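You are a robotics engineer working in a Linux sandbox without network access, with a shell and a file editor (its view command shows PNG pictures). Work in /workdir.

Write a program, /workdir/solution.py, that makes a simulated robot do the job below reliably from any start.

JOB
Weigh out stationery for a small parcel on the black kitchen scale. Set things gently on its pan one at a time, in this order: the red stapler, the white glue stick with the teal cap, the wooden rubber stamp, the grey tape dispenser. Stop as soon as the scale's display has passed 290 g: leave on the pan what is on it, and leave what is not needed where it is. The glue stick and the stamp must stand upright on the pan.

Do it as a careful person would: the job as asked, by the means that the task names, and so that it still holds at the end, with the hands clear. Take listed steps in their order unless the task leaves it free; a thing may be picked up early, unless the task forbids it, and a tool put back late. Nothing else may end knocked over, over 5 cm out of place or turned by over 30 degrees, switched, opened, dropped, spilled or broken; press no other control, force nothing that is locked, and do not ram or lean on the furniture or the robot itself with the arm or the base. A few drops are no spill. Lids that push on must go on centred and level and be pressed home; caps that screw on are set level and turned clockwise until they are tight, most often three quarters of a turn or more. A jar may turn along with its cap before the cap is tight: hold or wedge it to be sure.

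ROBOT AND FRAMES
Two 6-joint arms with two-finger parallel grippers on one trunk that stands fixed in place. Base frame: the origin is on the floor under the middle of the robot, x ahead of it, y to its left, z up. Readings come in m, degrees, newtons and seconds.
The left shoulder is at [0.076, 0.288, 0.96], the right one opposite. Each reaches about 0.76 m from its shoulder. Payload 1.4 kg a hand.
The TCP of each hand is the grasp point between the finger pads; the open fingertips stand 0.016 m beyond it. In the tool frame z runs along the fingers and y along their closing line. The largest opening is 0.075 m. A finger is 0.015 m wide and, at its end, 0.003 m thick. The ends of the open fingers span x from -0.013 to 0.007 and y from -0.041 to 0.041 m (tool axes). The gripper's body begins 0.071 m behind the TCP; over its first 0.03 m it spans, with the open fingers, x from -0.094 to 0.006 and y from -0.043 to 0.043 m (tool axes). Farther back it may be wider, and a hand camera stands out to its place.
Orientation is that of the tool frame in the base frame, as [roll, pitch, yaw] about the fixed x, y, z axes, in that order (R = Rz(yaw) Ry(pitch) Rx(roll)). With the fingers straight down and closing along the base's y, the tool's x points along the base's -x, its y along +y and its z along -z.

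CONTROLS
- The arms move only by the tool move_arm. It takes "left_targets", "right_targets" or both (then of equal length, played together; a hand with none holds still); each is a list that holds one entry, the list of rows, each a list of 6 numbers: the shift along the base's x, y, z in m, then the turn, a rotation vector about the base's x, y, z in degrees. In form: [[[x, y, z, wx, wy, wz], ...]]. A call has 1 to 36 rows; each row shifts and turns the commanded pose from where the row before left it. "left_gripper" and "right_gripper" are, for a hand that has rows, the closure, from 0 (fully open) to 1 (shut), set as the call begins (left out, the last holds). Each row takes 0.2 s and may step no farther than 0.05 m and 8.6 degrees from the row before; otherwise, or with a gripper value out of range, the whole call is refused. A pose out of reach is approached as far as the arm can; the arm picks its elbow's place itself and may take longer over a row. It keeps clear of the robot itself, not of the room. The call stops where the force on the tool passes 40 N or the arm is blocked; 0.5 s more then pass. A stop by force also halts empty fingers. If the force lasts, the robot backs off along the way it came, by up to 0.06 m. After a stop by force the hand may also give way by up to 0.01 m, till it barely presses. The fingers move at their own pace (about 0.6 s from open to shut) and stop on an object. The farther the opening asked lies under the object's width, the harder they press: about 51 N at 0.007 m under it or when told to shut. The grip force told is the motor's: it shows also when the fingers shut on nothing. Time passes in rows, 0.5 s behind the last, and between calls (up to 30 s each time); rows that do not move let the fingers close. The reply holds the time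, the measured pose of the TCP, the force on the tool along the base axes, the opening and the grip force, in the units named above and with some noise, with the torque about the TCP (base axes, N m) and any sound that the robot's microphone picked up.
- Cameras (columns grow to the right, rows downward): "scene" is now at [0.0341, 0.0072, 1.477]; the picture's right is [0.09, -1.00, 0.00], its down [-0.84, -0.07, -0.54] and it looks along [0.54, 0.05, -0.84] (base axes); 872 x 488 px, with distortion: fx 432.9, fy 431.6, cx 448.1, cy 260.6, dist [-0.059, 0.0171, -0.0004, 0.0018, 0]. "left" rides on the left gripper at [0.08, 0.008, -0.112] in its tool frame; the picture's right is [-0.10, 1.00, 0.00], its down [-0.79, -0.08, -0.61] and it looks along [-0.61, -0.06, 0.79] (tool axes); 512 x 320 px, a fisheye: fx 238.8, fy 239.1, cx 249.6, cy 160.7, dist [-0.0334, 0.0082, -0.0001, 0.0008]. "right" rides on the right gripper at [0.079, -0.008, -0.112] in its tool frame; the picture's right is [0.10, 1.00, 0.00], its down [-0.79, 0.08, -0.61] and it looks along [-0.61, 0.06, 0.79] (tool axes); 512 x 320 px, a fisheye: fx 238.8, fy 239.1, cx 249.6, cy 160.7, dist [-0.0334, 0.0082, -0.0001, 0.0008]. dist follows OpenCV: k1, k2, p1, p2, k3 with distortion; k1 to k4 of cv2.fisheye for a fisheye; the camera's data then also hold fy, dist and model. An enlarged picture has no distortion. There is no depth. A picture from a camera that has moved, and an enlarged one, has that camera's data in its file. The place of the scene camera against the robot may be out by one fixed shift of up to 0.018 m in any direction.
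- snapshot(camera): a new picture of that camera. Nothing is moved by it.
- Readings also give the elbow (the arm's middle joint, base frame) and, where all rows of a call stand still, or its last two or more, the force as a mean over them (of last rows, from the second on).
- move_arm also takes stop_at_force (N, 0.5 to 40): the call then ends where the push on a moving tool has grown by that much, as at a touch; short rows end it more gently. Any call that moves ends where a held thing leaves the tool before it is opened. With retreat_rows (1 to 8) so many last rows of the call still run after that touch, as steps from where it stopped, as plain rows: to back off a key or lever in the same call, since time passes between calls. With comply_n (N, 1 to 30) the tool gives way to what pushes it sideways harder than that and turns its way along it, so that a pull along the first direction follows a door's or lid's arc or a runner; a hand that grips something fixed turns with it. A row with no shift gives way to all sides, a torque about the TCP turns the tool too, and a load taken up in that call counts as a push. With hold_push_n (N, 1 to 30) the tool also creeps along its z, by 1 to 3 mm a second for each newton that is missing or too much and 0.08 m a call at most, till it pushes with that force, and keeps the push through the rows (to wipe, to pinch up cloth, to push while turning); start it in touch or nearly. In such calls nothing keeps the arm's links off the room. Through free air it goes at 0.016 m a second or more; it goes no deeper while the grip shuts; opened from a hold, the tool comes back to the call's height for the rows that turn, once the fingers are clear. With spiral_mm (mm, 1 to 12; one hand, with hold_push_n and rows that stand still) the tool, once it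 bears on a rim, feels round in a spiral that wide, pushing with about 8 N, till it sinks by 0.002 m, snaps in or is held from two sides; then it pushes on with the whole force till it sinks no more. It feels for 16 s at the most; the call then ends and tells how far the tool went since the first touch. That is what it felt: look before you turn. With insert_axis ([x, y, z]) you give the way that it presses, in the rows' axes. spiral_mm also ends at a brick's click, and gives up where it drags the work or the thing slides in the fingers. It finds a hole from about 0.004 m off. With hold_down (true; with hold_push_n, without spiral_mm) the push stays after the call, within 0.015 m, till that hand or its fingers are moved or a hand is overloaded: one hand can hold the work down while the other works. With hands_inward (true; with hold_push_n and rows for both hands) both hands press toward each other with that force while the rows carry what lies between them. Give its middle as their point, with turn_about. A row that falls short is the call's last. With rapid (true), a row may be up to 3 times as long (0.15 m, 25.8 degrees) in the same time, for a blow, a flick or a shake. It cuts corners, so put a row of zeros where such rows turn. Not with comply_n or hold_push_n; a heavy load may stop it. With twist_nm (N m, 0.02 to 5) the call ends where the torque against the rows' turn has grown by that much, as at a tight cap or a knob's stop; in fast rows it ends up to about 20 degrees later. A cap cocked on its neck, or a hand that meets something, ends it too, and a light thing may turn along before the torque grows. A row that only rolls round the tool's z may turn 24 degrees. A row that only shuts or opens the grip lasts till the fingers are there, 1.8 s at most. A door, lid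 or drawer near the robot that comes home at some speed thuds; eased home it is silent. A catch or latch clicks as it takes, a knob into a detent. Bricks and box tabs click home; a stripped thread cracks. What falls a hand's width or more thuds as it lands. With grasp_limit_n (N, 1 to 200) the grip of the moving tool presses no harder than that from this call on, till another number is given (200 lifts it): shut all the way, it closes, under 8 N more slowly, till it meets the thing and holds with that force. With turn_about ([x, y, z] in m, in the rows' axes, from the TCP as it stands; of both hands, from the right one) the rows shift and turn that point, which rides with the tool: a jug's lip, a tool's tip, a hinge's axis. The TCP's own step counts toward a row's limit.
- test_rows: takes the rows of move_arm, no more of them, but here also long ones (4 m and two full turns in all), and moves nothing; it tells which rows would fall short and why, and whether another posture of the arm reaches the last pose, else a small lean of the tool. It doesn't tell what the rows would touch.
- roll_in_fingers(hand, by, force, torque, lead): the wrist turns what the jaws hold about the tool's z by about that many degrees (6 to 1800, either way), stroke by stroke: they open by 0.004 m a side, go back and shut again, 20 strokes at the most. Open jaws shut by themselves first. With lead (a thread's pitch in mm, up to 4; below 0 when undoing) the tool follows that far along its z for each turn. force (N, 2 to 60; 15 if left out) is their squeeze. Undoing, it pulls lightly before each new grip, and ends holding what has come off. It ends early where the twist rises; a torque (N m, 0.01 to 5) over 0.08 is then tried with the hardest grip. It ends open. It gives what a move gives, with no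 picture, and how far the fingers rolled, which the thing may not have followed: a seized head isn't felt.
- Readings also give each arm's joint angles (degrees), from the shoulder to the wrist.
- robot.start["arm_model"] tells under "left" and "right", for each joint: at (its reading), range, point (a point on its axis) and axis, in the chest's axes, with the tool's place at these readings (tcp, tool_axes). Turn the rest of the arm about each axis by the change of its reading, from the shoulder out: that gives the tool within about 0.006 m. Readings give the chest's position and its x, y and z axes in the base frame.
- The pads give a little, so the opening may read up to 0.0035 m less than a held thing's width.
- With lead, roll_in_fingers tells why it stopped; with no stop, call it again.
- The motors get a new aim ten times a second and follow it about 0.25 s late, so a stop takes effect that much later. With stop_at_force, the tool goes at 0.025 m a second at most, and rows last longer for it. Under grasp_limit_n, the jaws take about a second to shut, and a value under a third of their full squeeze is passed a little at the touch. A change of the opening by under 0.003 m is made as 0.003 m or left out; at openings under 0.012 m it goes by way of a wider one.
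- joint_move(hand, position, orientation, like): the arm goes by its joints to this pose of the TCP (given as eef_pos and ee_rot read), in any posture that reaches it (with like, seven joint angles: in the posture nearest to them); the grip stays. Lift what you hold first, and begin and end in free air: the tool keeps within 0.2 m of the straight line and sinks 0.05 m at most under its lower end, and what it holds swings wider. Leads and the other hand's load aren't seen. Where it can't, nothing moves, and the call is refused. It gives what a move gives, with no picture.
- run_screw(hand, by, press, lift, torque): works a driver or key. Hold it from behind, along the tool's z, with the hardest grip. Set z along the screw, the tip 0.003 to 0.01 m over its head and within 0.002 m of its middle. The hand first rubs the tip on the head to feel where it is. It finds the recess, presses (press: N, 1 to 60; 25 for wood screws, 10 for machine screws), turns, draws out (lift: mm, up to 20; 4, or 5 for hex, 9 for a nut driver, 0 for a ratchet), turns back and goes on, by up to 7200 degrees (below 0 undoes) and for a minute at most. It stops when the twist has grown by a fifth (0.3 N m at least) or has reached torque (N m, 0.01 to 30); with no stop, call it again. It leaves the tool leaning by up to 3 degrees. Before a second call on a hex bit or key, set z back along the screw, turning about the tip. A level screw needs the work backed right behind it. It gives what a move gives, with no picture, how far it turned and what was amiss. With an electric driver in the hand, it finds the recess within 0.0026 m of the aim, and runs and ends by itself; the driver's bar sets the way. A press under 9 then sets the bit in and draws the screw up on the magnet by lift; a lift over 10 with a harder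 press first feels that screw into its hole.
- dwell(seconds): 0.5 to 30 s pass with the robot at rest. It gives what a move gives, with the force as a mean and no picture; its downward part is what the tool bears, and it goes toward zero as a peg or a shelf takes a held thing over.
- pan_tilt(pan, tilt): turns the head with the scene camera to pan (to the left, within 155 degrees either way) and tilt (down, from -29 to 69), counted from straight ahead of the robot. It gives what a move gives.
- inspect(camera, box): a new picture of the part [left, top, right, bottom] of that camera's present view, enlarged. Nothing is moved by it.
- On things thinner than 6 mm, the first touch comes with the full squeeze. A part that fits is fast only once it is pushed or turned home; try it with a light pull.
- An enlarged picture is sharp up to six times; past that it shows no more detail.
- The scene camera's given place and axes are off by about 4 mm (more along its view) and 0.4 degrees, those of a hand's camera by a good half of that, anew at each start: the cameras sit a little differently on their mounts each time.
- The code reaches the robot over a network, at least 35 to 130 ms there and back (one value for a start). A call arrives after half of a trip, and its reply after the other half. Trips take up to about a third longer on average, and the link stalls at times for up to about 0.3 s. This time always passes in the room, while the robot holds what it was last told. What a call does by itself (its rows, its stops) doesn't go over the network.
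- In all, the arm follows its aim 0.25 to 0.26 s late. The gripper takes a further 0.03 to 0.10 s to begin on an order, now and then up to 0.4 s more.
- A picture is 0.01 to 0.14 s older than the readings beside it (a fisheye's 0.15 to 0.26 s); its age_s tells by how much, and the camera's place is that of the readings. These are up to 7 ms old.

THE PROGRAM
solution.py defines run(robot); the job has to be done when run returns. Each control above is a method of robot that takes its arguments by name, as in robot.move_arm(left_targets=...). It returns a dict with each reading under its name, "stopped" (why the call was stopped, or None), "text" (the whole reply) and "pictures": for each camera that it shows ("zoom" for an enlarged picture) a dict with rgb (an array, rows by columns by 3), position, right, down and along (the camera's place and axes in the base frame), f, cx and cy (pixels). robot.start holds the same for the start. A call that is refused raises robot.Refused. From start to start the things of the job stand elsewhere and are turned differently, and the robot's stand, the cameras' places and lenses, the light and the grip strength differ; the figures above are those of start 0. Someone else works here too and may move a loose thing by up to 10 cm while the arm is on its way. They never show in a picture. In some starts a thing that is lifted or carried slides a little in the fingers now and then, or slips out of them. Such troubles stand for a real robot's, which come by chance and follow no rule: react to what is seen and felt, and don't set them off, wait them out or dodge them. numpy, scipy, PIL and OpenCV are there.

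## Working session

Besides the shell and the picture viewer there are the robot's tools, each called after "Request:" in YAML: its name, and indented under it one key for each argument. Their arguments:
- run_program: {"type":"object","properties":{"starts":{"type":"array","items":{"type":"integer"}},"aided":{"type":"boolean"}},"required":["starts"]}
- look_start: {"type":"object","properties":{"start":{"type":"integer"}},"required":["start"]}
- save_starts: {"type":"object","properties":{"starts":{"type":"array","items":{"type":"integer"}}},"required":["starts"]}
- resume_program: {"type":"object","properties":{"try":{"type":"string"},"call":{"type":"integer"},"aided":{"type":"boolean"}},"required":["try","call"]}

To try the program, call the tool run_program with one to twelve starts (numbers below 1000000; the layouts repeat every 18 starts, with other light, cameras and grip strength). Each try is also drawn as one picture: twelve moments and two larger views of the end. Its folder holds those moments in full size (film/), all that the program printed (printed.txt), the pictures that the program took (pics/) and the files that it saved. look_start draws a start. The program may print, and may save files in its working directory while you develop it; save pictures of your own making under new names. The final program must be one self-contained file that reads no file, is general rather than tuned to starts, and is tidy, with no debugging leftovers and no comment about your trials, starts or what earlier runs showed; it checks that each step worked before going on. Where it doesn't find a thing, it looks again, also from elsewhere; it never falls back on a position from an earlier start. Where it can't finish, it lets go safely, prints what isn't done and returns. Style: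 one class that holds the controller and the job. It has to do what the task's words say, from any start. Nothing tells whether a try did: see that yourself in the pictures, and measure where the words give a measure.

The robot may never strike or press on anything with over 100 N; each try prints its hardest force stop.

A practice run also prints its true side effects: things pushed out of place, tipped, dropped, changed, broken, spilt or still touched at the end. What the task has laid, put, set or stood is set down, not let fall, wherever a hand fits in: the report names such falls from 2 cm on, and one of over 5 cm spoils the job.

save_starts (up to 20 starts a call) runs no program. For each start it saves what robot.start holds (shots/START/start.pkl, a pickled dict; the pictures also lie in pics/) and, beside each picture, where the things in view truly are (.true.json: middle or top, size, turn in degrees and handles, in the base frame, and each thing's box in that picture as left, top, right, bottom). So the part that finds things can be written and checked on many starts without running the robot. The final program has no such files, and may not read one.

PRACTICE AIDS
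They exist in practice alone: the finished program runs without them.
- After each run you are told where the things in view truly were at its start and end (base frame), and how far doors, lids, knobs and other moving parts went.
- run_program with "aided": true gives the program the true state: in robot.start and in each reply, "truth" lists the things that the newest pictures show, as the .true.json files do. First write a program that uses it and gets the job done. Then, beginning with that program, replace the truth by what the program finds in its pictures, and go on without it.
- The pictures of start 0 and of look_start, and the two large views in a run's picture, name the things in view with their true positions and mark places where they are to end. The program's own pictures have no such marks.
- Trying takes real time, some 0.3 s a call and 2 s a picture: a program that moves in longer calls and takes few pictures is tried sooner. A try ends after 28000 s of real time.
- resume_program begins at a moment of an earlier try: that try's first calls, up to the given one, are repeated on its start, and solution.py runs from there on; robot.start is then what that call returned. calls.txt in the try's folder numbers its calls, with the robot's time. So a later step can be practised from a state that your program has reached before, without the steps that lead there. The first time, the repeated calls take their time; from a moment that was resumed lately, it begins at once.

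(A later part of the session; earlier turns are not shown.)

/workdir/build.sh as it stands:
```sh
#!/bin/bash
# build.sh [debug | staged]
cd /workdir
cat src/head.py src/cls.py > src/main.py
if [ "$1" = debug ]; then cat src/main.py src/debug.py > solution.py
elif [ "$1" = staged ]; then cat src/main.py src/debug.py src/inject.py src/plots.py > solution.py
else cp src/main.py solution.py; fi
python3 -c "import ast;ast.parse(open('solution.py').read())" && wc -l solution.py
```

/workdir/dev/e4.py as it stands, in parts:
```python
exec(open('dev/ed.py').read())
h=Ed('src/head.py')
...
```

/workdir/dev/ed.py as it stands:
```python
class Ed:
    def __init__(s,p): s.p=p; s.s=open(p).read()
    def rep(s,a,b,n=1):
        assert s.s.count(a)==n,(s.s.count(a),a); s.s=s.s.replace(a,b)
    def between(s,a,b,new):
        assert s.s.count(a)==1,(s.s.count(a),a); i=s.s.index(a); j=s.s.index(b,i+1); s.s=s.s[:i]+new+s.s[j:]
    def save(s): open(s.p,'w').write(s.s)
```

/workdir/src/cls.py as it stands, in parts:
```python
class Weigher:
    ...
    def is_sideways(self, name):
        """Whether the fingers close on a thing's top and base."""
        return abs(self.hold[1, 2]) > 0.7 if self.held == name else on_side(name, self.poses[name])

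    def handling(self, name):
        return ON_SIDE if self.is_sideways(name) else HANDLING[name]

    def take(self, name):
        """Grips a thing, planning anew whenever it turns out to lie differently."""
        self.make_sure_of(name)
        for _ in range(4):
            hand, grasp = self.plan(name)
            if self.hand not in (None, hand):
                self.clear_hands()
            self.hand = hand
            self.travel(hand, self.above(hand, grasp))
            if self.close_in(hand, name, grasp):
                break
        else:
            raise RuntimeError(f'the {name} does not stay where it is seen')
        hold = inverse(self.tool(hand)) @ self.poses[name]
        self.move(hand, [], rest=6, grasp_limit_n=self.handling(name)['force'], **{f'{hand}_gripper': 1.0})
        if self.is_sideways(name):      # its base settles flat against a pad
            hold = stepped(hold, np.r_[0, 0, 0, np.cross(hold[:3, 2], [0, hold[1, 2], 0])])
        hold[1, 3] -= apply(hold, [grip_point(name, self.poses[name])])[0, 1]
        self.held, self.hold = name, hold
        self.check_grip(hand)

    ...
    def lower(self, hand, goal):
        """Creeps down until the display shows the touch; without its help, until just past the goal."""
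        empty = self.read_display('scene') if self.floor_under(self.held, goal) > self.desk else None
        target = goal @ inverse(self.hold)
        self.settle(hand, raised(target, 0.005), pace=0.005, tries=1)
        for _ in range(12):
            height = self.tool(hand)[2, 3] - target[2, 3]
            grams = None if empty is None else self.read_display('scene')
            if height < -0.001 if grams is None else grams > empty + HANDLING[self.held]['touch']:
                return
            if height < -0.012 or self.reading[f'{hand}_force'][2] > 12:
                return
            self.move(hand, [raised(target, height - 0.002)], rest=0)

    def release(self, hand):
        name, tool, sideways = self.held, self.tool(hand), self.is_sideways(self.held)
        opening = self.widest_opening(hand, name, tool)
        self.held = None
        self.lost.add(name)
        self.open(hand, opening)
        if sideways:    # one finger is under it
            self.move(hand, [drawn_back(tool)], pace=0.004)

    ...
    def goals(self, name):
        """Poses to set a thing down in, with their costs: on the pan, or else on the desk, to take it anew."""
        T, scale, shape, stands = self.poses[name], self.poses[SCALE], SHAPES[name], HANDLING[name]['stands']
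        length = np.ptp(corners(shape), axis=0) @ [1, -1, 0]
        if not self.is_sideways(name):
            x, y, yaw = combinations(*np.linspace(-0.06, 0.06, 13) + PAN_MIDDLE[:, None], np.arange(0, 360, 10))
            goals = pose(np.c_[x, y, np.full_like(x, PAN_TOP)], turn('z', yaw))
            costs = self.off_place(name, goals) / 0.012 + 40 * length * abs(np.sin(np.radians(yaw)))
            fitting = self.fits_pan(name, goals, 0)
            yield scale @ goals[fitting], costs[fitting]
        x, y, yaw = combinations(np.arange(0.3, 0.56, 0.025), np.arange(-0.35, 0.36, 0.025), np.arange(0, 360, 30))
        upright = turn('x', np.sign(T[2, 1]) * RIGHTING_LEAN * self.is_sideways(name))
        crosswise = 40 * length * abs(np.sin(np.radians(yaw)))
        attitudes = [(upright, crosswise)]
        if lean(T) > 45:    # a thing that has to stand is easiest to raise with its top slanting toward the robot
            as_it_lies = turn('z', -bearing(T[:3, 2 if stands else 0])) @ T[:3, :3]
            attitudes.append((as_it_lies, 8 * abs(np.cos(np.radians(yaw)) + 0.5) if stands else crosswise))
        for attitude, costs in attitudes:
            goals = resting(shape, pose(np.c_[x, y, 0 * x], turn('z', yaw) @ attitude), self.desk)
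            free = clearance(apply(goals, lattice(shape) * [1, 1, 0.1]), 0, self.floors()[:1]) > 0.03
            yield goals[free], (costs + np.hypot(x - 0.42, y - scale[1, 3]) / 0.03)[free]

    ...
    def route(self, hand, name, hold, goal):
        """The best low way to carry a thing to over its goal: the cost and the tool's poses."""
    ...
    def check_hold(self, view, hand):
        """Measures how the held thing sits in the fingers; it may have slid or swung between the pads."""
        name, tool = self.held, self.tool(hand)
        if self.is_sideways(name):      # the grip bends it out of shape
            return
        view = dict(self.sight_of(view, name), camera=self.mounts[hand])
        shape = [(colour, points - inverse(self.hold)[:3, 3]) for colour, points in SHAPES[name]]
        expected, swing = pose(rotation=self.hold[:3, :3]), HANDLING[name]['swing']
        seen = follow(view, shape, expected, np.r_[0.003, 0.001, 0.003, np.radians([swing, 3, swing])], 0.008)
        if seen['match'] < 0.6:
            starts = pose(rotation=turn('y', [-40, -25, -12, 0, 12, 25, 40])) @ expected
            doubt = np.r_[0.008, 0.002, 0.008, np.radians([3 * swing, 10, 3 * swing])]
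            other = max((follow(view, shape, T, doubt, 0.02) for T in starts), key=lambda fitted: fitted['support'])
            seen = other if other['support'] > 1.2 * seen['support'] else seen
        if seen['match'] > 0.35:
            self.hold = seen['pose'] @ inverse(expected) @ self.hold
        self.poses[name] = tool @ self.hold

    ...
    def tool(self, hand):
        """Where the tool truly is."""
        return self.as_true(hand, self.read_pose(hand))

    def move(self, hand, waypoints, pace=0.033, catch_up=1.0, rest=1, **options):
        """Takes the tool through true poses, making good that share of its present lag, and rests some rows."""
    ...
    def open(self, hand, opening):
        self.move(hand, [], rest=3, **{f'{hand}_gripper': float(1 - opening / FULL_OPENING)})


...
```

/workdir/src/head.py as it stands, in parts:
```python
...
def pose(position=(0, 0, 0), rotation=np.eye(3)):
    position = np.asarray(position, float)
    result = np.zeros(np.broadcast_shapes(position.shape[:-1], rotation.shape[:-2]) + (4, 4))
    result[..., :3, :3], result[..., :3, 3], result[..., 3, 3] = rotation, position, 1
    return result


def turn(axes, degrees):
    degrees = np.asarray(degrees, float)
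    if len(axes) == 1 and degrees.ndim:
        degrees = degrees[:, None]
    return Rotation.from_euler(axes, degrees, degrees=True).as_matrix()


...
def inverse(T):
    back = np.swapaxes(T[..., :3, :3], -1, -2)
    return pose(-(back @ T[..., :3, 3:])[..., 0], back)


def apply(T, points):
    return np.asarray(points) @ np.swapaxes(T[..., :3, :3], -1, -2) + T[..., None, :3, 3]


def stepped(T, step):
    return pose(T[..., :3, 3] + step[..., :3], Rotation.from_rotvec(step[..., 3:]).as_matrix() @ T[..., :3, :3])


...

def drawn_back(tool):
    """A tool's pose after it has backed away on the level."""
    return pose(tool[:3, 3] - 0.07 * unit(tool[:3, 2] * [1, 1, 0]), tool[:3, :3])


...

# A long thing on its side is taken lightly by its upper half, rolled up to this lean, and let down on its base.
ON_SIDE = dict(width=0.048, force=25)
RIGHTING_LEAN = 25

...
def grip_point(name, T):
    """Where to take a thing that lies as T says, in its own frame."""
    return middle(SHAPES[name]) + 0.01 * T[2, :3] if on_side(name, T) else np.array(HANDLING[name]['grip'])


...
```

Request:
run_program:
  starts: [2182,2179,2208,2191]
  aided: true

```text
start 2182: the program ran to its end; ended at 189 s after 144 calls; force stops 0; side effects: none; picture: runs/021_start2182/film.png
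truly, at the start (base frame, m): stapler middle [0.437, -0.328, 0.756], turned 160.0 degrees; kitchen scale pan top [0.528, -0.187, 0.758], turned -90.0 degrees; glue stick middle [0.333, -0.01, 0.788], turned -121.0 degrees; rubber stamp middle [0.344, 0.075, 0.779], turned 42.0 degrees; tape dispenser middle [0.484, -0.466, 0.776], turned -165.0 degrees; stapler arm middle [0.436, -0.328, 0.781], turned to -0.0 degrees (shut 0.0, open 9.0); kitchen scale tare button middle [0.424, -0.242, 0.759], slid to -0.0 (shut 0.0, open 0.002); kitchen scale middle [0.51, -0.187, 0.749], turned -90.0 degrees
truly, at the end (base frame, m): stapler middle [0.531, -0.226, 0.774], turned -180.0 degrees; kitchen scale pan top [0.528, -0.187, 0.758], turned -90.0 degrees; glue stick middle [0.333, -0.01, 0.788], turned -121.0 degrees; rubber stamp middle [0.344, 0.075, 0.779], turned 42.0 degrees; tape dispenser middle [0.484, -0.466, 0.776], turned -165.0 degrees; kitchen scale tare button middle [0.424, -0.242, 0.759], slid to -0.0 (shut 0.0, open 0.002); stapler arm middle [0.53, -0.226, 0.799], turned to -0.0 degrees (shut 0.0, open 9.0); brown paper bag middle [0.38, -0.775, 0.885]; kitchen scale middle [0.51, -0.187, 0.749], turned -90.0 degrees
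truly, parts that move: stapler arm turns from 0 (shut) to 9 (open) degrees: -0 at the start, -0 to 9 on the way, -0 at the end; kitchen scale tare button slides from 0 (shut) to 2 (open) mm: -0 at the start, -0 to -0 on the way, -0 at the end; button of the front black pen slides from 0 (shut) to 6 (open) mm: -0 at the start, -0 to -0 on the way, -0 at the end; button of the side black pen slides from 0 (shut) to 6 (open) mm: -0 at the start, -0 to -0 on the way, -0 at the end; button of the rear black pen slides from 0 (shut) to 6 (open) mm: -0 at the start, -0 to -0 on the way, -0 at the end
staged [['drop', 'stapler', 0.012], ['stop', 'glue stick']]
The display reads 0 g.
Starting over: staged slip
The display reads 230 g.

start 2179: the program ran to its end; ended at 188 s after 153 calls; force stops 0; side effects: none; picture: runs/021_start2179/film.png
truly, at the start (base frame, m): stapler middle [0.494, -0.314, 0.756], turned 156.0 degrees; kitchen scale pan top [0.578, -0.142, 0.758], turned -90.0 degrees; glue stick middle [0.414, -0.073, 0.788], turned 101.0 degrees; rubber stamp middle [0.376, 0.014, 0.779], turned -141.0 degrees; tape dispenser middle [0.427, -0.428, 0.776], turned 165.0 degrees; brown paper bag middle [0.43, -0.725, 0.885]; kitchen scale tare button middle [0.474, -0.197, 0.759], slid to -0.0 (shut 0.0, open 0.002); kitchen scale middle [0.56, -0.142, 0.749], turned -90.0 degrees; stapler arm middle [0.493, -0.314, 0.781], turned to -0.0 degrees (shut 0.0, open 9.0)
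truly, at the end (base frame, m): stapler middle [0.58, -0.181, 0.774], turned -180.0 degrees; kitchen scale pan top [0.578, -0.142, 0.758], turned -90.0 degrees; glue stick middle [0.414, -0.073, 0.788], turned 101.0 degrees; rubber stamp middle [0.376, 0.014, 0.779], turned -141.0 degrees; tape dispenser middle [0.427, -0.428, 0.776], turned 165.0 degrees; kitchen scale tare button middle [0.474, -0.197, 0.759], slid to -0.0 (shut 0.0, open 0.002); brown paper bag middle [0.43, -0.725, 0.885]
truly, parts that move: kitchen scale tare button slides from 0 (shut) to 2 (open) mm: -0 at the start, -0 to -0 on the way, -0 at the end; stapler arm turns from 0 (shut) to 9 (open) degrees: -0 at the start, -0 to 9 on the way, -0 at the end; button of the front black pen slides from 0 (shut) to 6 (open) mm: -0 at the start, -0 to -0 on the way, -0 at the end; button of the side black pen slides from 0 (shut) to 6 (open) mm: -0 at the start, -0 to -0 on the way, -0 at the end
staged [['drop', 'stapler', 0.012], ['stop', 'glue stick']]
The display reads 0 g.
Starting over: staged slip
The display reads 230 g.

start 2208: the program ran to its end; ended at 235 s after 184 calls; force stops 0; side effects: none; picture: runs/021_start2208/film.png
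truly, at the start (base frame, m): stapler middle [0.394, -0.258, 0.756], turned 155.0 degrees; kitchen scale pan top [0.464, -0.05, 0.758], turned -90.0 degrees; glue stick middle [0.314, 0.076, 0.788], turned 173.0 degrees; rubber stamp middle [0.349, 0.259, 0.779], turned 137.0 degrees; tape dispenser middle [0.417, -0.427, 0.776], turned 43.0 degrees; brown paper bag middle [0.38, -0.725, 0.885]; kitchen scale middle [0.446, -0.05, 0.749], turned -90.0 degrees; kitchen scale tare button middle [0.36, -0.105, 0.759], slid to -0.0 (shut 0.0, open 0.002); stapler arm middle [0.393, -0.257, 0.781], turned to -0.0 degrees (shut 0.0, open 9.0)
truly, at the end (base frame, m): stapler middle [0.468, -0.092, 0.774], turned -180.0 degrees; kitchen scale pan top [0.463, -0.045, 0.758], turned -94.0 degrees; glue stick middle [0.314, 0.076, 0.788], turned 173.0 degrees; rubber stamp middle [0.349, 0.259, 0.779], turned 137.0 degrees; tape dispenser middle [0.417, -0.427, 0.776], turned 43.0 degrees; brown paper bag middle [0.38, -0.725, 0.885]; kitchen scale tare button middle [0.356, -0.093, 0.759], slid to -0.0 (shut 0.0, open 0.002); stapler arm middle [0.466, -0.092, 0.799], turned to -0.0 degrees (shut 0.0, open 9.0)
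truly, parts that move: kitchen scale tare button slides from 0 (shut) to 2 (open) mm: -0 at the start, -0 to -0 on the way, -0 at the end; stapler arm turns from 0 (shut) to 9 (open) degrees: -0 at the start, -0 to 9 on the way, -0 at the end; button of the front black pen slides from 0 (shut) to 6 (open) mm: -0 at the start, -0 to -0 on the way, -0 at the end; button of the side black pen slides from 0 (shut) to 6 (open) mm: -0 at the start, -0 to -0 on the way, -0 at the end
staged [['drop', 'stapler', 0.009], ['stop', 'glue stick']]
The display reads 0 g.
Starting over: staged slip
The display reads 230 g.

start 2191: the program ran to its end; ended at 212 s after 174 calls; force stops 0; side effects: none; picture: runs/021_start2191/film.png
truly, at the start (base frame, m): stapler middle [0.517, -0.226, 0.756], turned -12.0 degrees; kitchen scale pan top [0.548, -0.05, 0.758], turned -90.0 degrees; glue stick middle [0.426, 0.076, 0.788], turned 72.0 degrees; rubber stamp middle [0.412, 0.227, 0.779], turned -52.0 degrees; tape dispenser middle [0.516, -0.417, 0.776], turned 58.0 degrees; brown paper bag middle [0.43, -0.725, 0.885]; kitchen scale tare button middle [0.444, -0.105, 0.759], slid to -0.0 (shut 0.0, open 0.002); kitchen scale middle [0.53, -0.05, 0.749], turned -90.0 degrees; stapler arm middle [0.518, -0.226, 0.781], turned to -0.0 degrees (shut 0.0, open 9.0)
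truly, at the end (base frame, m): stapler middle [0.543, -0.089, 0.774], turned 0.0 degrees; kitchen scale pan top [0.548, -0.05, 0.758], turned -90.0 degrees; glue stick middle [0.426, 0.076, 0.788], turned 72.0 degrees; rubber stamp middle [0.412, 0.227, 0.779], turned -52.0 degrees; tape dispenser middle [0.516, -0.417, 0.776], turned 58.0 degrees; brown paper bag middle [0.43, -0.725, 0.885]; kitchen scale tare button middle [0.444, -0.105, 0.759], slid to -0.0 (shut 0.0, open 0.002)
truly, parts that move: kitchen scale tare button slides from 0 (shut) to 2 (open) mm: -0 at the start, -0 to -0 on the way, -0 at the end; stapler arm turns from 0 (shut) to 9 (open) degrees: -0 at the start, -0 to 9 on the way, -0 at the end; button of the front black pen slides from 0 (shut) to 6 (open) mm: -0 at the start, -0 to -0 on the way, -0 at the end
staged [['drop', 'stapler', 0.012], ['stop', 'glue stick']]
The display reads 0 g.
Starting over: staged slip
The display reads 230 g.
```

```bash
cd /workdir && grep -v "fit #\|sight\|display" runs/021_start2208/log.txt | cut -c1-190 | sed -n '/STAGED/,$p' | grep -v "MAKE_SURE\|SURVEY\|TAKE\|no way" | head -75
```

```text
  87.4 STAGED ['drop', 'stapler', 0.009]
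  91.5    move right 14 [ 439. -150.  827.] miss [-1.3 -2.2 -1.2 | 0.2 0.1 -0.1] w 35.0 f 52 F [-4.1, -1.5, -1.5]
  93.2    move right 0 [ 441. -149.  830.] miss [1.4 -1.1 1.3 | 0.4 -0.3 0.1] w 75.0 f 0 F [-1.9, -1.6, -0.6]
  93.2 !! deliver staged slip
  94.8    move right 1 [ 442. -147.  926.] miss [0.9 1.3 0.9 | 0.0 -0.3 0.2] w 75.0 f 0 F [0.4, -1.1, -3.7]
  99.0    move right 9 [ 198. -388. 1006.] miss [-1.6 1.6 6.2 | -0.3 -0.5 -0.3] w 75.0 f 0 F [2.5, -0.9, 1.5]
  99.0    recognise #62 stapler at [ 455. -220.  773.] m0.73 v1.00 s110 (0.441 -0.170 0.768 yaw 173 lean 97.2)
  99.0   find stapler vs truth [ -1.3 -13.1] yaw 1 tilt 91
  99.0 PLAN stapler right (0.441 -0.170 0.768 yaw 173 lean 97.2) heading -7 tilt 15 0.5s
 104.6    move right 9 [ 438. -200.  921.] miss [2.0 -0.8 -3.9 | 0.4 0.1 0.4] w 75.0 f 0 F [-4.2, -1.1, 0.0]
 104.6 CLOSE_IN right stapler
 106.1    move right 0 [ 438. -200.  921.] miss [2.0 -0.8 -3.9 | 0.4 0.1 0.4] w 75.0 f 0 F [-4.1, -0.9, -0.9]
 106.1   spot (0.438 -0.169 0.769 yaw 172 lean 97.2) vs truth [ -4.4 -12.5] yaw 0 tilt 91
 108.2    move right 1 [ 434. -199.  831.] miss [1.0 -0.0 1.1 | 0.3 -0.3 -0.3] w 75.0 f 0 F [1.0, -0.9, 2.1]
 108.2   spot (0.439 -0.168 0.769 yaw 173 lean 97.2) vs truth [ -3.1 -11.9] yaw 1 tilt 91
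 109.8    move right 1 [ 434. -197.  780.] miss [0.2 1.5 -0.6 | -0.3 -0.0 0.0] w 75.0 f 0 F [0.1, -1.0, 1.4]
 109.8   spot (0.439 -0.168 0.770 yaw 172 lean 97.2) vs truth [ -3.5 -11.6] yaw 0 tilt 91
 113.7    move right 0 [ 435. -197.  779.] miss [0.3 1.2 -1.6 | -0.7 -0.1 0.2] w 47.8 f 26 F [-1.1, -0.8, 2.8]
 113.7 DELIVER
 114.9    move right 1 [ 426. -200.  789.] miss [-8.2 -3.2 -8.4 | -0.5 1.8 -0.1] w 47.8 f 26 F [-0.9, -0.1, -4.2]
 116.0    move right 1 [ 436. -198.  796.] miss [1.4 -0.9 -1.1 | 0.0 0.2 -0.2] w 47.6 f 26 F [-1.6, 0.1, -3.9]
 117.0    move right 1 [ 435. -197.  797.] miss [0.5 -0.1 0.1 | 0.1 -0.3 0.0] w 47.6 f 26 F [3.9, 1.2, -3.8]
 117.0   carry (0.440 -0.168 0.787 yaw 173 lean 89.7) vs truth [-0.3 -8.2] yaw 5 tilt 92 -> scale (-0.020 -0.121 0.020 yaw 180 lean 89.7) 4 top 18
 119.1    move right 4 [ 423. -203.  798.] miss [-0.9 1.6 0.4 | 0.1 0.5 0.1] w 47.6 f 26 F [3.2, 1.8, -4.5]
 119.1   carry (0.422 -0.172 0.789 yaw -180 lean 89.9) vs truth [-0.  -9.5] yaw 5 tilt 92 -> scale (-0.020 -0.121 0.020 yaw 180 lean 89.7) 3 top 18
 119.1 LOWER right
 121.0    move right 1 [ 422. -205.  787.] miss [-1.7 -0.8 2.7 | 0.2 -0.4 0.0] w 47.6 f 26 F [-0.8, -0.4, -0.5]
 122.0    move right 1 [ 422. -204.  784.] miss [-1.6 -0.2 -0.4 | -0.0 0.0 0.1] w 47.6 f 26 F [-3.6, 0.1, -0.7]
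 122.8    move right 1 [ 427. -204.  783.] miss [2.9 0.3 1.4 | 0.2 -0.3 -0.1] w 47.6 f 26 F [-3.7, -1.1, -0.8]
 123.7    move right 1 [ 425. -204.  782.] miss [0.8 0.5 0.8 | -0.0 0.0 -0.0] w 47.6 f 26 F [-0.9, -0.2, 0.1]
 124.5    move right 1 [ 423. -205.  780.] miss [-0.8 -1.2 -0.1 | -0.0 0.1 -0.1] w 47.6 f 26 F [0.2, 1.0, 0.6]
 125.3    move right 1 [ 423. -204.  780.] miss [-0.8 0.5 1.8 | -0.1 0.0 0.0] w 47.6 f 25 F [0.4, -1.0, 0.2]
 126.1    move right 1 [ 425. -204.  780.] miss [0.9 -0.2 1.6 | 0.1 -0.0 -0.0] w 47.6 f 26 F [-4.8, -1.7, 2.0]
 126.9    move right 1 [ 425. -204.  779.] miss [0.8 -0.3 1.8 | -0.0 0.0 -0.0] w 47.6 f 26 F [-0.5, -0.5, 4.8]
 127.7    move right 1 [ 424. -204.  779.] miss [0.6 0.4 1.9 | -0.0 0.0 0.1] w 47.6 f 26 F [-0.5, 0.9, 5.0]
 128.5    move right 1 [ 425. -204.  779.] miss [0.9 -0.1 1.9 | -0.0 0.0 -0.0] w 47.6 f 26 F [1.0, 2.4, 7.2]
 129.3    move right 1 [ 425. -204.  779.] miss [0.7 0.6 1.8 | 0.1 -0.2 0.1] w 47.6 f 26 F [1.6, 0.9, 8.7]
 130.1    move right 1 [ 425. -205.  779.] miss [0.9 -0.7 2.0 | 0.1 -0.2 -0.1] w 47.6 f 26 F [-1.0, 1.5, 8.5]
 130.9    move right 1 [ 425. -204.  779.] miss [0.7 0.3 1.9 | 0.1 -0.3 -0.0] w 47.6 f 26 F [0.7, 0.9, 9.6]
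 131.8    move right 1 [ 425. -204.  779.] miss [0.7 0.0 1.9 | 0.1 -0.3 -0.1] w 47.6 f 25 F [-1.3, -0.8, 11.0]
 131.8 RELEASE right
 133.3    move right 0 [ 421. -205.  767.] miss [-2.9 -1.0 -10.1 | -0.3 0.9 -0.0] w 74.5 f 0 F [-0.6, -0.6, 3.3]
 137.8    move right 1 [ 357. -203.  776.] miss [2.3 0.2 -2.5 | 0.3 -0.9 -0.0] w 74.6 f 0 F [2.2, -0.4, -1.9]
 140.0    move right 1 [ 355. -201.  927.] miss [-2.2 1.8 1.6 | -0.0 0.1 -0.0] w 74.6 f 0 F [-0.3, -1.3, -3.7]
 142.8    move right 9 [ 201. -390. 1001.] miss [1.0 -0.4 1.2 | -0.1 -0.5 -0.0] w 74.6 f 0 F [1.8, -0.5, 1.6]
 142.8    recognise #101 stapler at [ 455. -225.  773.] m0.73 v1.00 s110 (0.426 -0.174 0.768 yaw 180 lean 90.8)
 142.8   find stapler vs truth [ -1.6 -12.9] yaw 1 tilt 91
 142.8 PLAN stapler right (0.426 -0.174 0.768 yaw 180 lean 90.8) heading -0 tilt 25 0.3s
 148.1    move right 9 [ 424. -205.  922.] miss [0.4 -0.3 -2.8 | 0.1 0.2 0.3] w 74.6 f 0 F [-2.9, -1.1, 0.0]
 148.1 CLOSE_IN right stapler
 149.6    move right 0 [ 424. -204.  922.] miss [0.4 -0.2 -2.7 | 0.1 0.2 0.3] w 74.6 f 0 F [-2.8, -2.4, -0.4]
 149.6   spot (0.425 -0.175 0.768 yaw 180 lean 90.8) vs truth [ -2.5 -13.7] yaw 1 tilt 91
 151.6    move right 1 [ 425. -204.  835.] miss [2.6 0.9 3.3 | 0.1 0.1 -0.0] w 74.6 f 0 F [0.3, -0.8, 2.3]
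 152.6    move right 1 [ 423. -205.  831.] miss [-0.3 -0.2 -0.8 | -0.1 -0.0 -0.3] w 74.6 f 0 F [0.8, -0.3, 0.4]
 152.6    recognise #110 stapler at [ 395. -215.  773.] m0.62 v1.00 s94 (0.419 -0.172 0.770 yaw 179 lean 88.8)
 152.6    recognise #110 stapler at [ 455. -225.  773.] m0.63 v1.00 s95 (0.419 -0.172 0.769 yaw 179 lean 88.8)
 152.6   find stapler vs truth [ -9.4 -11.2] yaw -0 tilt 91
 152.6   spot (0.419 -0.172 0.769 yaw 179 lean 88.8) vs truth [ -9.4 -11.2] yaw -0 tilt 91
 155.2    move right 1 [ 414. -202.  786.] miss [-2.2 -0.3 1.8 | 0.4 -0.2 0.3] w 74.6 f 0 F [0.8, -0.5, 2.1]
 156.2    move right 1 [ 416. -202.  784.] miss [-0.3 0.1 -0.4 | -0.2 0.2 -0.0] w 74.6 f 0 F [-2.6, -2.1, 1.7]
 156.2   spot (0.416 -0.172 0.769 yaw 178 lean 88.8) vs truth [-12.4 -11. ] yaw -1 tilt 91
 157.4    move right 1 [ 413. -203.  783.] miss [-0.2 -1.1 -1.5 | -0.1 0.1 0.2] w 74.6 f 0 F [2.7, 1.4, -2.7]
 157.4   spot (0.417 -0.172 0.769 yaw 178 lean 88.8) vs truth [-11.7 -11.2] yaw -1 tilt 91
 161.0    move right 0 [ 412. -202.  783.] miss [-0.6 -0.6 -1.0 | -0.1 -0.0 -0.1] w 46.8 f 26 F [0.5, 0.1, -0.3]
 161.0 DELIVER
 162.2    move right 1 [ 407. -204.  795.] miss [-5.5 -1.7 -6.1 | -0.4 1.4 -0.0] w 46.8 f 26 F [2.7, 0.3, -6.0]
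 163.2    move right 1 [ 411. -202.  800.] miss [-1.0 0.7 -1.0 | -0.2 0.4 0.0] w 46.8 f 26 F [0.1, -0.6, -3.8]
 163.2   carry (0.416 -0.172 0.787 yaw 178 lean 87.7) vs truth [-9.7 -4.9] yaw 3 tilt 92 -> scale (-0.020 -0.196 0.008 yaw 180 lean 25.0) 13 top 18
 172.6    move right 13 [ 427. -250.  804.] miss [5.8 2.4 -3.6 | 3.1 0.4 1.0] w 46.8 f 25 F [-1.8, -2.2, -1.1]
 172.6   carry (0.430 -0.246 0.771 yaw -179 lean 28.0) vs truth [-10.   -1.1] yaw 2 tilt 33 -> scale (-0.020 -0.196 0.008 yaw 180 lean 25.0) 3 top 18
 174.4    move right 3 [ 422. -252.  810.] miss [0.5 -0.3 2.5 | 0.2 -0.3 -0.1] w 46.8 f 26 F [-1.4, -3.4, -0.3]
 174.4   carry (0.426 -0.250 0.777 yaw 180 lean 25.2) vs truth [-11.1   0.3] yaw 2 tilt 30 -> scale (-0.020 -0.196 0.008 yaw 180 lean 25.0) 3 top 18
 174.4 LOWER right
 176.4    move right 1 [ 421. -251.  792.] miss [-0.8 0.5 -2.4 | -0.0 -0.5 -0.1] w 46.8 f 26 F [-1.8, -3.0, -0.1]
 177.5    move right 1 [ 422. -251.  794.] miss [-0.0 0.1 -0.6 | -0.3 0.1 0.2] w 46.8 f 26 F [0.5, 0.5, -4.2]
```

```bash
cd /workdir && python3 - <<'E'
exec(open('dev/ed.py').read())
c=Ed('src/cls.py')
c.rep('''        hold = inverse(self.tool(hand)) @ self.poses[name]
        self.move(hand, [], rest=6, grasp_limit_n=self.handling(name)['force'], **{f'{hand}_gripper': 1.0})
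        if self.is_sideways(name):      # its base settles flat against a pad
            hold = stepped(hold, np.r_[0, 0, 0, np.cross(hold[:3, 2], [0, hold[1, 2], 0])])
        hold[1, 3] -= apply(hold, [grip_point(name, self.poses[name])])[0, 1]
        self.held, self.hold = name, hold
''','''        point = pose(grip_point(name, self.poses[name]))
        grip = inverse(self.tool(hand)) @ self.poses[name] @ point
        self.move(hand, [], rest=6, grasp_limit_n=self.handling(name)['force'], **{f'{hand}_gripper': 1.0})
        grip[1, 3] = 0                  # the pads centre it
        if self.is_sideways(name):      # and its base settles flat against one of them
            grip = stepped(grip, np.r_[0, 0, 0, np.cross(grip[:3, 2], [0, grip[1, 2], 0])])
        self.held, self.hold = name, grip @ inverse(point)
''')
c.rep('''        for _ in range(12):
            height''','''        for _ in range(6 if empty is None else 12):
            height''')
c.rep('''        name, tool, sideways = self.held, self.tool(hand), self.is_sideways(self.held)
''','''        name, tool = self.held, self.tool(hand)
''')
c.rep('''        if sideways:    # one finger is under it
''','''        if is_rolled(tool):
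''')
c.rep('''        if self.is_sideways(name):
            waypoints.append''','''        if is_rolled(route[-1]):
            waypoints.append''')
c.rep('''        upright = turn('x', np.sign(T[2, 1]) * RIGHTING_LEAN * self.is_sideways(name))
        crosswise = 40 * length * abs(np.sin(np.radians(yaw)))
        attitudes = [(upright, crosswise)]
''','''        crosswise = 40 * length * abs(np.sin(np.radians(yaw)))
        leans = np.copysign(RIGHTING_LEANS, T[2, 1]) if self.is_sideways(name) else [0]
        attitudes = [(turn('x', angle), crosswise) for angle in leans]
''')
c.save()
h=Ed('src/head.py')
h.rep('RIGHTING_LEAN = 25','RIGHTING_LEANS = (25, 32)')
h.rep('rolled up to this lean,','rolled up to such a lean,')
h.rep('''def drawn_back(tool):''','''def is_rolled(tool):
    """Whether one finger of a tool is under the other."""
    return abs(tool[2, 1]) > 0.7


def drawn_back(tool):''')
h.save()
E
python3 dev/plantest2.py stapler 18 | tail -2 | cut -c1-200
cat > src/plots.py <<'E'
PLOTS = [
 [['drop', 'stapler', 0.011], ['stop', 'glue stick']],
 [['drop', 'stapler', 0.012], ['stop', 'glue stick']],
 [['drop', 'stapler', 0.009], ['stop', 'glue stick']],
 [['drop', 'stapler', 0.013], ['stop', 'glue stick']],
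]
E
./build.sh staged
```

```text
stapler ok 1.0 legs [ 0  0 18]
1476 solution.py
```

Request:
run_program:
  starts: [2208,2184,2186,2202,2207,2193]
  aided: true

```text
start 2208: the program ran to its end; ended at 193 s after 143 calls; force stops 0; side effects: none; picture: runs/022_start2208/film.png
truly, at the start (base frame, m): stapler middle [0.394, -0.258, 0.756], turned 155.0 degrees; kitchen scale pan top [0.464, -0.05, 0.758], turned -90.0 degrees; glue stick middle [0.314, 0.076, 0.788], turned 173.0 degrees; rubber stamp middle [0.349, 0.259, 0.779], turned 137.0 degrees; tape dispenser middle [0.417, -0.427, 0.776], turned 43.0 degrees; brown paper bag middle [0.38, -0.725, 0.885]; kitchen scale middle [0.446, -0.05, 0.749], turned -90.0 degrees; kitchen scale tare button middle [0.36, -0.105, 0.759], slid to -0.0 (shut 0.0, open 0.002); stapler arm middle [0.393, -0.257, 0.781], turned to -0.0 degrees (shut 0.0, open 9.0)
truly, at the end (base frame, m): stapler middle [0.469, -0.089, 0.774], turned -180.0 degrees; kitchen scale pan top [0.464, -0.05, 0.758], turned -90.0 degrees; glue stick middle [0.314, 0.076, 0.788], turned 173.0 degrees; rubber stamp middle [0.349, 0.259, 0.779], turned 137.0 degrees; tape dispenser middle [0.417, -0.427, 0.776], turned 43.0 degrees; brown paper bag middle [0.38, -0.725, 0.885]; kitchen scale tare button middle [0.36, -0.105, 0.759], slid to -0.0 (shut 0.0, open 0.002); stapler arm middle [0.467, -0.089, 0.799], turned to -0.0 degrees (shut 0.0, open 9.0)
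truly, parts that move: kitchen scale tare button slides from 0 (shut) to 2 (open) mm: -0 at the start, -0 to -0 on the way, -0 at the end; stapler arm turns from 0 (shut) to 9 (open) degrees: -0 at the start, -0 to 9 on the way, -0 at the end; button of the front black pen slides from 0 (shut) to 6 (open) mm: -0 at the start, -0 to -0 on the way, -0 at the end; button of the side black pen slides from 0 (shut) to 6 (open) mm: -0 at the start, -0 to -0 on the way, -0 at the end; button of the rear black pen slides from 0 (shut) to 6 (open) mm: -0 at the start, -0 to -0 on the way, -0 at the end
staged [['drop', 'stapler', 0.009], ['stop', 'glue stick']]
The display reads 0 g.
Starting over: staged slip
Starting over: the right hand does not get where it is sent
The display reads 230 g.

start 2184: the program ran to its end; ended at 138 s after 111 calls; force stops 0; side effects: none; picture: runs/022_start2184/film.png
truly, at the start (base frame, m): stapler middle [0.459, -0.253, 0.756], turned 82.0 degrees; kitchen scale pan top [0.584, -0.05, 0.758], turned -90.0 degrees; glue stick middle [0.432, 0.136, 0.788], turned 135.0 degrees; rubber stamp middle [0.359, 0.168, 0.779], turned -16.0 degrees; tape dispenser middle [0.544, -0.42, 0.776], turned -173.0 degrees; brown paper bag middle [0.38, -0.725, 0.885]; kitchen scale tare button middle [0.48, -0.105, 0.759], slid to -0.0 (shut 0.0, open 0.002); stapler arm middle [0.459, -0.252, 0.781], turned to -0.0 degrees (shut 0.0, open 9.0); kitchen scale middle [0.566, -0.05, 0.749], turned -90.0 degrees
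truly, at the end (base frame, m): stapler middle [0.582, -0.089, 0.774], turned 10.0 degrees; kitchen scale pan top [0.584, -0.05, 0.758], turned -90.0 degrees; glue stick middle [0.432, 0.136, 0.788], turned 135.0 degrees; rubber stamp middle [0.359, 0.168, 0.779], turned -16.0 degrees; tape dispenser middle [0.544, -0.42, 0.776], turned -173.0 degrees; brown paper bag middle [0.38, -0.725, 0.885]
truly, parts that move: kitchen scale tare button slides from 0 (shut) to 2 (open) mm: -0 at the start, -0 to -0 on the way, -0 at the end; stapler arm turns from 0 (shut) to 9 (open) degrees: -0 at the start, -0 to 0.8 on the way, -0 at the end; button of the front black pen slides from 0 (shut) to 6 (open) mm: -0 at the start, -0 to -0 on the way, -0 at the end; button of the side black pen slides from 0 (shut) to 6 (open) mm: -0 at the start, -0 to -0 on the way, -0 at the end
staged [['drop', 'stapler', 0.012], ['stop', 'glue stick']]
The display reads 0 g.
Starting over: staged slip
The display reads 230 g.

start 2186: the program ran to its end; ended at 193 s after 151 calls; force stops 0; side effects: none; picture: runs/022_start2186/film.png
truly, at the start (base frame, m): stapler middle [0.469, -0.209, 0.756], turned -24.0 degrees; kitchen scale pan top [0.432, -0.05, 0.758], turned -90.0 degrees; glue stick middle [0.285, 0.08, 0.788], turned 72.0 degrees; rubber stamp middle [0.27, 0.294, 0.779], turned -7.0 degrees; tape dispenser middle [0.431, -0.423, 0.776], turned -79.0 degrees; brown paper bag middle [0.33, -0.725, 0.885]; kitchen scale tare button middle [0.328, -0.105, 0.759], slid to -0.0 (shut 0.0, open 0.002); kitchen scale middle [0.414, -0.05, 0.749], turned -90.0 degrees; stapler arm middle [0.47, -0.21, 0.781], turned to -0.0 degrees (shut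 0.0, open 9.0)
truly, at the end (base frame, m): stapler middle [0.429, -0.09, 0.774], turned 0.0 degrees; kitchen scale pan top [0.432, -0.05, 0.758], turned -90.0 degrees; glue stick middle [0.285, 0.08, 0.788], turned 72.0 degrees; rubber stamp middle [0.27, 0.294, 0.779], turned -7.0 degrees; tape dispenser middle [0.431, -0.423, 0.776], turned -79.0 degrees; brown paper bag middle [0.33, -0.725, 0.885]; kitchen scale tare button middle [0.328, -0.105, 0.759], slid to -0.0 (shut 0.0, open 0.002); stapler arm middle [0.43, -0.09, 0.799], turned to -0.0 degrees (shut 0.0, open 9.0)
truly, parts that move: kitchen scale tare button slides from 0 (shut) to 2 (open) mm: -0 at the start, -0 to -0 on the way, -0 at the end; stapler arm turns from 0 (shut) to 9 (open) degrees: -0 at the start, -0 to 9 on the way, -0 at the end; button of the side black pen slides from 0 (shut) to 6 (open) mm: -0 at the start, -0 to -0 on the way, -0 at the end; button of the front black pen slides from 0 (shut) to 6 (open) mm: -0 at the start, -0 to -0 on the way, -0 at the end
staged [['drop', 'stapler', 0.012], ['stop', 'glue stick']]
The display reads 0 g.
Starting over: staged slip
The display reads 230 g.

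start 2202: the program ran to its end; ended at 134 s after 106 calls; force stops 0; side effects: none; picture: runs/022_start2202/film.png
truly, at the start (base frame, m): stapler middle [0.459, -0.253, 0.756], turned 82.0 degrees; kitchen scale pan top [0.584, -0.05, 0.758], turned -90.0 degrees; glue stick middle [0.432, 0.136, 0.788], turned 135.0 degrees; rubber stamp middle [0.359, 0.168, 0.779], turned -16.0 degrees; tape dispenser middle [0.544, -0.42, 0.776], turned -173.0 degrees; brown paper bag middle [0.38, -0.725, 0.885]; kitchen scale tare button middle [0.48, -0.105, 0.759], slid to -0.0 (shut 0.0, open 0.002); stapler arm middle [0.459, -0.252, 0.781], turned to -0.0 degrees (shut 0.0, open 9.0); kitchen scale middle [0.566, -0.05, 0.749], turned -90.0 degrees
truly, at the end (base frame, m): stapler middle [0.582, -0.09, 0.774], turned 10.0 degrees; kitchen scale pan top [0.584, -0.05, 0.758], turned -90.0 degrees; glue stick middle [0.432, 0.136, 0.788], turned 135.0 degrees; rubber stamp middle [0.359, 0.168, 0.779], turned -16.0 degrees; tape dispenser middle [0.544, -0.42, 0.776], turned -173.0 degrees; brown paper bag middle [0.38, -0.725, 0.885]
truly, parts that move: kitchen scale tare button slides from 0 (shut) to 2 (open) mm: -0 at the start, -0 to -0 on the way, -0 at the end; stapler arm turns from 0 (shut) to 9 (open) degrees: -0 at the start, -0 to 0.2 on the way, -0 at the end; button of the front black pen slides from 0 (shut) to 6 (open) mm: -0 at the start, -0 to -0 on the way, -0 at the end; button of the side black pen slides from 0 (shut) to 6 (open) mm: -0 at the start, -0 to -0 on the way, -0 at the end
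staged [['drop', 'stapler', 0.009], ['stop', 'glue stick']]
The display reads 0 g.
Starting over: staged slip
The display reads 230 g.

start 2207: the program ran to its end; ended at 189 s after 140 calls; force stops 0; side effects: none; picture: runs/022_start2207/film.png
truly, at the start (base frame, m): stapler middle [0.466, -0.284, 0.756], turned -128.0 degrees; kitchen scale pan top [0.527, -0.05, 0.758], turned -90.0 degrees; glue stick middle [0.341, 0.007, 0.788], turned 144.0 degrees; rubber stamp middle [0.355, 0.161, 0.779], turned 91.0 degrees; tape dispenser middle [0.361, -0.472, 0.776], turned 63.0 degrees; brown paper bag middle [0.33, -0.725, 0.885]; kitchen scale tare button middle [0.423, -0.105, 0.759], slid to -0.0 (shut 0.0, open 0.002); kitchen scale middle [0.509, -0.05, 0.749], turned -90.0 degrees; stapler arm middle [0.465, -0.285, 0.781], turned to -0.0 degrees (shut 0.0, open 9.0)
truly, at the end (base frame, m): stapler middle [0.529, -0.088, 0.774], turned 179.0 degrees; kitchen scale pan top [0.527, -0.049, 0.758], turned -91.0 degrees; glue stick middle [0.341, 0.007, 0.788], turned 144.0 degrees; rubber stamp middle [0.355, 0.161, 0.779], turned 91.0 degrees; tape dispenser middle [0.361, -0.472, 0.776], turned 63.0 degrees; brown paper bag middle [0.33, -0.725, 0.885]; kitchen scale tare button middle [0.422, -0.102, 0.759], slid to -0.0 (shut 0.0, open 0.002)
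truly, parts that move: kitchen scale tare button slides from 0 (shut) to 2 (open) mm: -0 at the start, -0 to -0 on the way, -0 at the end; stapler arm turns from 0 (shut) to 9 (open) degrees: -0 at the start, -0 to 9 on the way, -0 at the end; button of the front black pen slides from 0 (shut) to 6 (open) mm: -0 at the start, -0 to -0 on the way, -0 at the end; button of the side black pen slides from 0 (shut) to 6 (open) mm: -0 at the start, -0 to -0 on the way, -0 at the end; button of the rear black pen slides from 0 (shut) to 6 (open) mm: -0 at the start, -0 to -0 on the way, -0 at the end
staged [['drop', 'stapler', 0.009], ['stop', 'glue stick']]
The display reads 0 g.
Starting over: staged slip
The display reads 230 g.

start 2193: the program ran to its end; ended at 134 s after 99 calls; force stops 0; side effects: none; picture: runs/022_start2193/film.png
truly, at the start (base frame, m): stapler middle [0.436, -0.264, 0.756], turned -110.0 degrees; kitchen scale pan top [0.468, -0.05, 0.758], turned -90.0 degrees; glue stick middle [0.383, 0.107, 0.788], turned -144.0 degrees; rubber stamp middle [0.349, 0.24, 0.779], turned -44.0 degrees; tape dispenser middle [0.474, -0.47, 0.776], turned -98.0 degrees; brown paper bag middle [0.38, -0.725, 0.885]; kitchen scale middle [0.45, -0.05, 0.749], turned -90.0 degrees; kitchen scale tare button middle [0.364, -0.105, 0.759], slid to -0.0 (shut 0.0, open 0.002); stapler arm middle [0.435, -0.265, 0.781], turned to -0.0 degrees (shut 0.0, open 9.0)
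truly, at the end (base frame, m): stapler middle [0.461, -0.087, 0.774], turned -179.0 degrees; kitchen scale pan top [0.468, -0.05, 0.758], turned -90.0 degrees; glue stick middle [0.383, 0.107, 0.788], turned -144.0 degrees; rubber stamp middle [0.349, 0.24, 0.779], turned -44.0 degrees; tape dispenser middle [0.474, -0.47, 0.776], turned -98.0 degrees; brown paper bag middle [0.38, -0.725, 0.885]; kitchen scale tare button middle [0.364, -0.105, 0.759], slid to -0.0 (shut 0.0, open 0.002); stapler arm middle [0.459, -0.087, 0.799], turned to -0.0 degrees (shut 0.0, open 9.0)
truly, parts that move: kitchen scale tare button slides from 0 (shut) to 2 (open) mm: -0 at the start, -0 to -0 on the way, -0 at the end; stapler arm turns from 0 (shut) to 9 (open) degrees: -0 at the start, -0 to 4.6 on the way, -0 at the end; button of the front black pen slides from 0 (shut) to 6 (open) mm: -0 at the start, -0 to -0 on the way, -0 at the end; button of the side black pen slides from 0 (shut) to 6 (open) mm: -0 at the start, -0 to -0 on the way, -0 at the end; button of the blue pen slides from 0 (shut) to 6 (open) mm: -0 at the start, -0 to -0 on the way, -0 at the end
staged [['drop', 'stapler', 0.012], ['stop', 'glue stick']]
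The display reads 0 g.
Starting over: staged slip
The display reads 230 g.
```

```bash
cd /workdir && grep -v "fit #\|sight\|display" runs/022_start2208/log.txt | cut -c1-190 | grep -B12 -A4 "does not get" | head -40; echo; grep -v "fit #\|sight\|display" runs/022_start2207/log.txt | cut -c1-190 | sed -n '/STAGED/,$p' | grep -v "MAKE_SURE\|SURVEY\|TAKE\|no way" | sed -n 5,42p
```

```text
  94.0    move right 1 [ 517. -153.  929.] miss [6.3 2.0 2.6 | 0.2 -0.8 0.1] w 75.0 f 0 F [9.7, 2.8, 1.1]
  98.4    move right 9 [ 198. -388. 1005.] miss [-1.6 2.0 5.0 | -0.2 -0.7 -0.2] w 75.0 f 0 F [0.3, 1.2, 0.9]
  98.4    recognise #63 stapler at [ 540. -235.  774.] m0.74 v1.00 s112 (0.518 -0.188 0.768 yaw -171 lean 84.1)
  98.4   find stapler vs truth [ -2.1 -13.5] yaw -1 tilt 91
  98.4 PLAN stapler right (0.518 -0.188 0.768 yaw -171 lean 84.1) heading 9 tilt 25 0.2s
 104.1    move right 9 [ 525. -221.  924.] miss [1.0 -2.8 -0.7 | 0.3 0.4 0.4] w 75.0 f 0 F [-5.4, -2.6, -0.2]
 104.1 CLOSE_IN right stapler
 105.7    move right 0 [ 525. -221.  924.] miss [1.1 -2.7 -0.7 | 0.3 0.4 0.4] w 75.0 f 0 F [-5.1, -0.5, -2.1]
 105.7   spot (0.518 -0.188 0.767 yaw -171 lean 84.2) vs truth [ -2.3 -13.2] yaw -1 tilt 91
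 107.7    move right 1 [ 524. -217.  834.] miss [0.3 1.1 3.3 | -0.2 -0.1 -0.1] w 75.0 f 0 F [0.2, 0.4, 2.2]
 108.7    move right 1 [ 523. -218.  829.] miss [-0.3 0.1 -1.3 | -0.1 -0.1 -0.1] w 75.0 f 0 F [2.3, 0.0, 1.7]
 108.7   spot (0.520 -0.188 0.766 yaw -171 lean 84.2) vs truth [ -1.1 -13.3] yaw -1 tilt 91
 110.3    move right 1 [ 524. -217.  779.] miss [-0.9 0.6 -0.2 | -0.0 -0.2 -0.0] w 75.0 f 0 F [2.3, 0.6, 1.2]
 110.3   spot (0.518 -0.188 0.766 yaw -172 lean 84.2) vs truth [ -3.2 -12.9] yaw -2 tilt 91
 113.5    move right 0 [ 523. -217.  779.] miss [-1.1 0.6 -0.6 | 0.1 -0.2 -0.2] w 47.6 f 24 F [1.4, 0.8, 2.5]
 113.5 DELIVER
 114.8    move right 1 [ 517. -219.  785.] miss [-7.0 -1.7 -11.9 | -0.3 2.1 -0.0] w 47.4 f 25 F [2.4, -0.2, -5.2]
 115.8    move right 1 [ 521. -217.  794.] miss [-2.2 -0.2 -3.2 | -0.1 0.7 0.1] w 47.4 f 24 F [2.6, 1.2, -3.4]
 116.8    move right 1 [ 521. -217.  794.] miss [-2.2 -0.1 -3.2 | -0.1 0.7 0.1] w 47.4 f 24 F [2.1, 0.2, -4.2]
 117.9    move right 1 [ 523. -217.  798.] miss [0.0 -0.3 1.2 | 0.0 -0.2 -0.0] w 47.4 f 24 F [4.8, 1.8, -3.1]
 117.9   carry (0.517 -0.186 0.788 yaw -171 lean 90.2) vs truth [-4.2 -5.8] yaw 4 tilt 92 -> scale (-0.036 -0.191 0.008 yaw -180 lean 25.0) 14 top 19
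 127.9    move right 14 [ 484. -251.  808.] miss [7.3 3.2 -0.2 | 2.2 0.4 1.9] w 47.4 f 24 F [-2.2, -3.1, -0.3]
 127.9   carry (0.482 -0.246 0.775 yaw -178 lean 27.2) vs truth [-5.5  1.2] yaw -1 tilt 30 -> scale (-0.036 -0.191 0.008 yaw -180 lean 25.0) 3 top 18
 129.8    move right 3 [ 477. -255.  810.] miss [1.5 -0.1 2.0 | -0.0 -0.5 0.3] w 47.4 f 24 F [-2.3, -4.3, -0.6]
 129.8   carry (0.477 -0.250 0.777 yaw -180 lean 24.9) vs truth [-4.9  1.6] yaw -2 tilt 28 -> scale (-0.036 -0.191 0.008 yaw -180 lean 25.0) 3 top 18
 129.8 LOWER right
 131.8    move right 1 [ 475. -254.  793.] miss [-0.7 0.7 -1.2 | -0.0 -0.2 -0.5] w 47.4 f 24 F [-3.2, -3.3, -0.5]
 132.7    move right 1 [ 476. -256.  790.] miss [0.0 -1.4 -1.3 | -0.3 0.1 0.3] w 47.4 f 24 F [5.0, 4.9, -5.6]
 133.5    move right 1 [ 475. -254.  791.] miss [-1.1 0.4 2.8 | -0.1 -0.0 -0.1] w 47.4 f 23 F [-2.3, -3.5, -0.1]
 134.3    move right 1 [ 476. -255.  790.] miss [0.0 -0.3 0.7 | -0.2 0.0 -0.1] w 47.4 f 24 F [-2.6, -2.3, 0.4]
 135.2    move right 1 [ 476. -254.  789.] miss [-0.1 0.1 1.6 | -0.3 0.2 -0.1] w 47.4 f 23 F [-5.9, -5.8, 1.7]
 136.0    move right 1 [ 476. -255.  789.] miss [0.3 -0.1 1.9 | -0.3 0.3 0.1] w 47.4 f 23 F [-0.5, 1.1, 2.7]
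 136.8    move right 1 [ 476. -255.  789.] miss [0.4 -0.9 1.4 | -0.3 -0.0 0.0] w 47.4 f 24 F [-1.8, -2.4, 1.2]
 136.8 RELEASE right
 138.4    move right 0 [ 476. -256.  789.] miss [0.4 -1.3 1.8 | -0.9 -0.4 0.2] w 61.2 f 0 F [0.0, 2.0, -0.1]
 142.9    move right 1 [ 447. -204.  804.] miss [6.3 -8.4 15.1 | -2.4 -0.8 -0.4] w 61.0 f 0 F [-1.3, -5.8, 4.6]
 145.1    move right 1 [ 443. -196.  939.] miss [-4.2 7.6 -13.6 | 1.7 -0.1 0.4] w 61.4 f 0 F [-0.2, -0.6, -1.7]
 149.5    move right 9 [ 199. -390. 1002.] miss [-0.5 0.2 2.1 | 0.2 0.1 -0.3] w 75.0 f 0 F [3.3, 0.4, 1.9]
```

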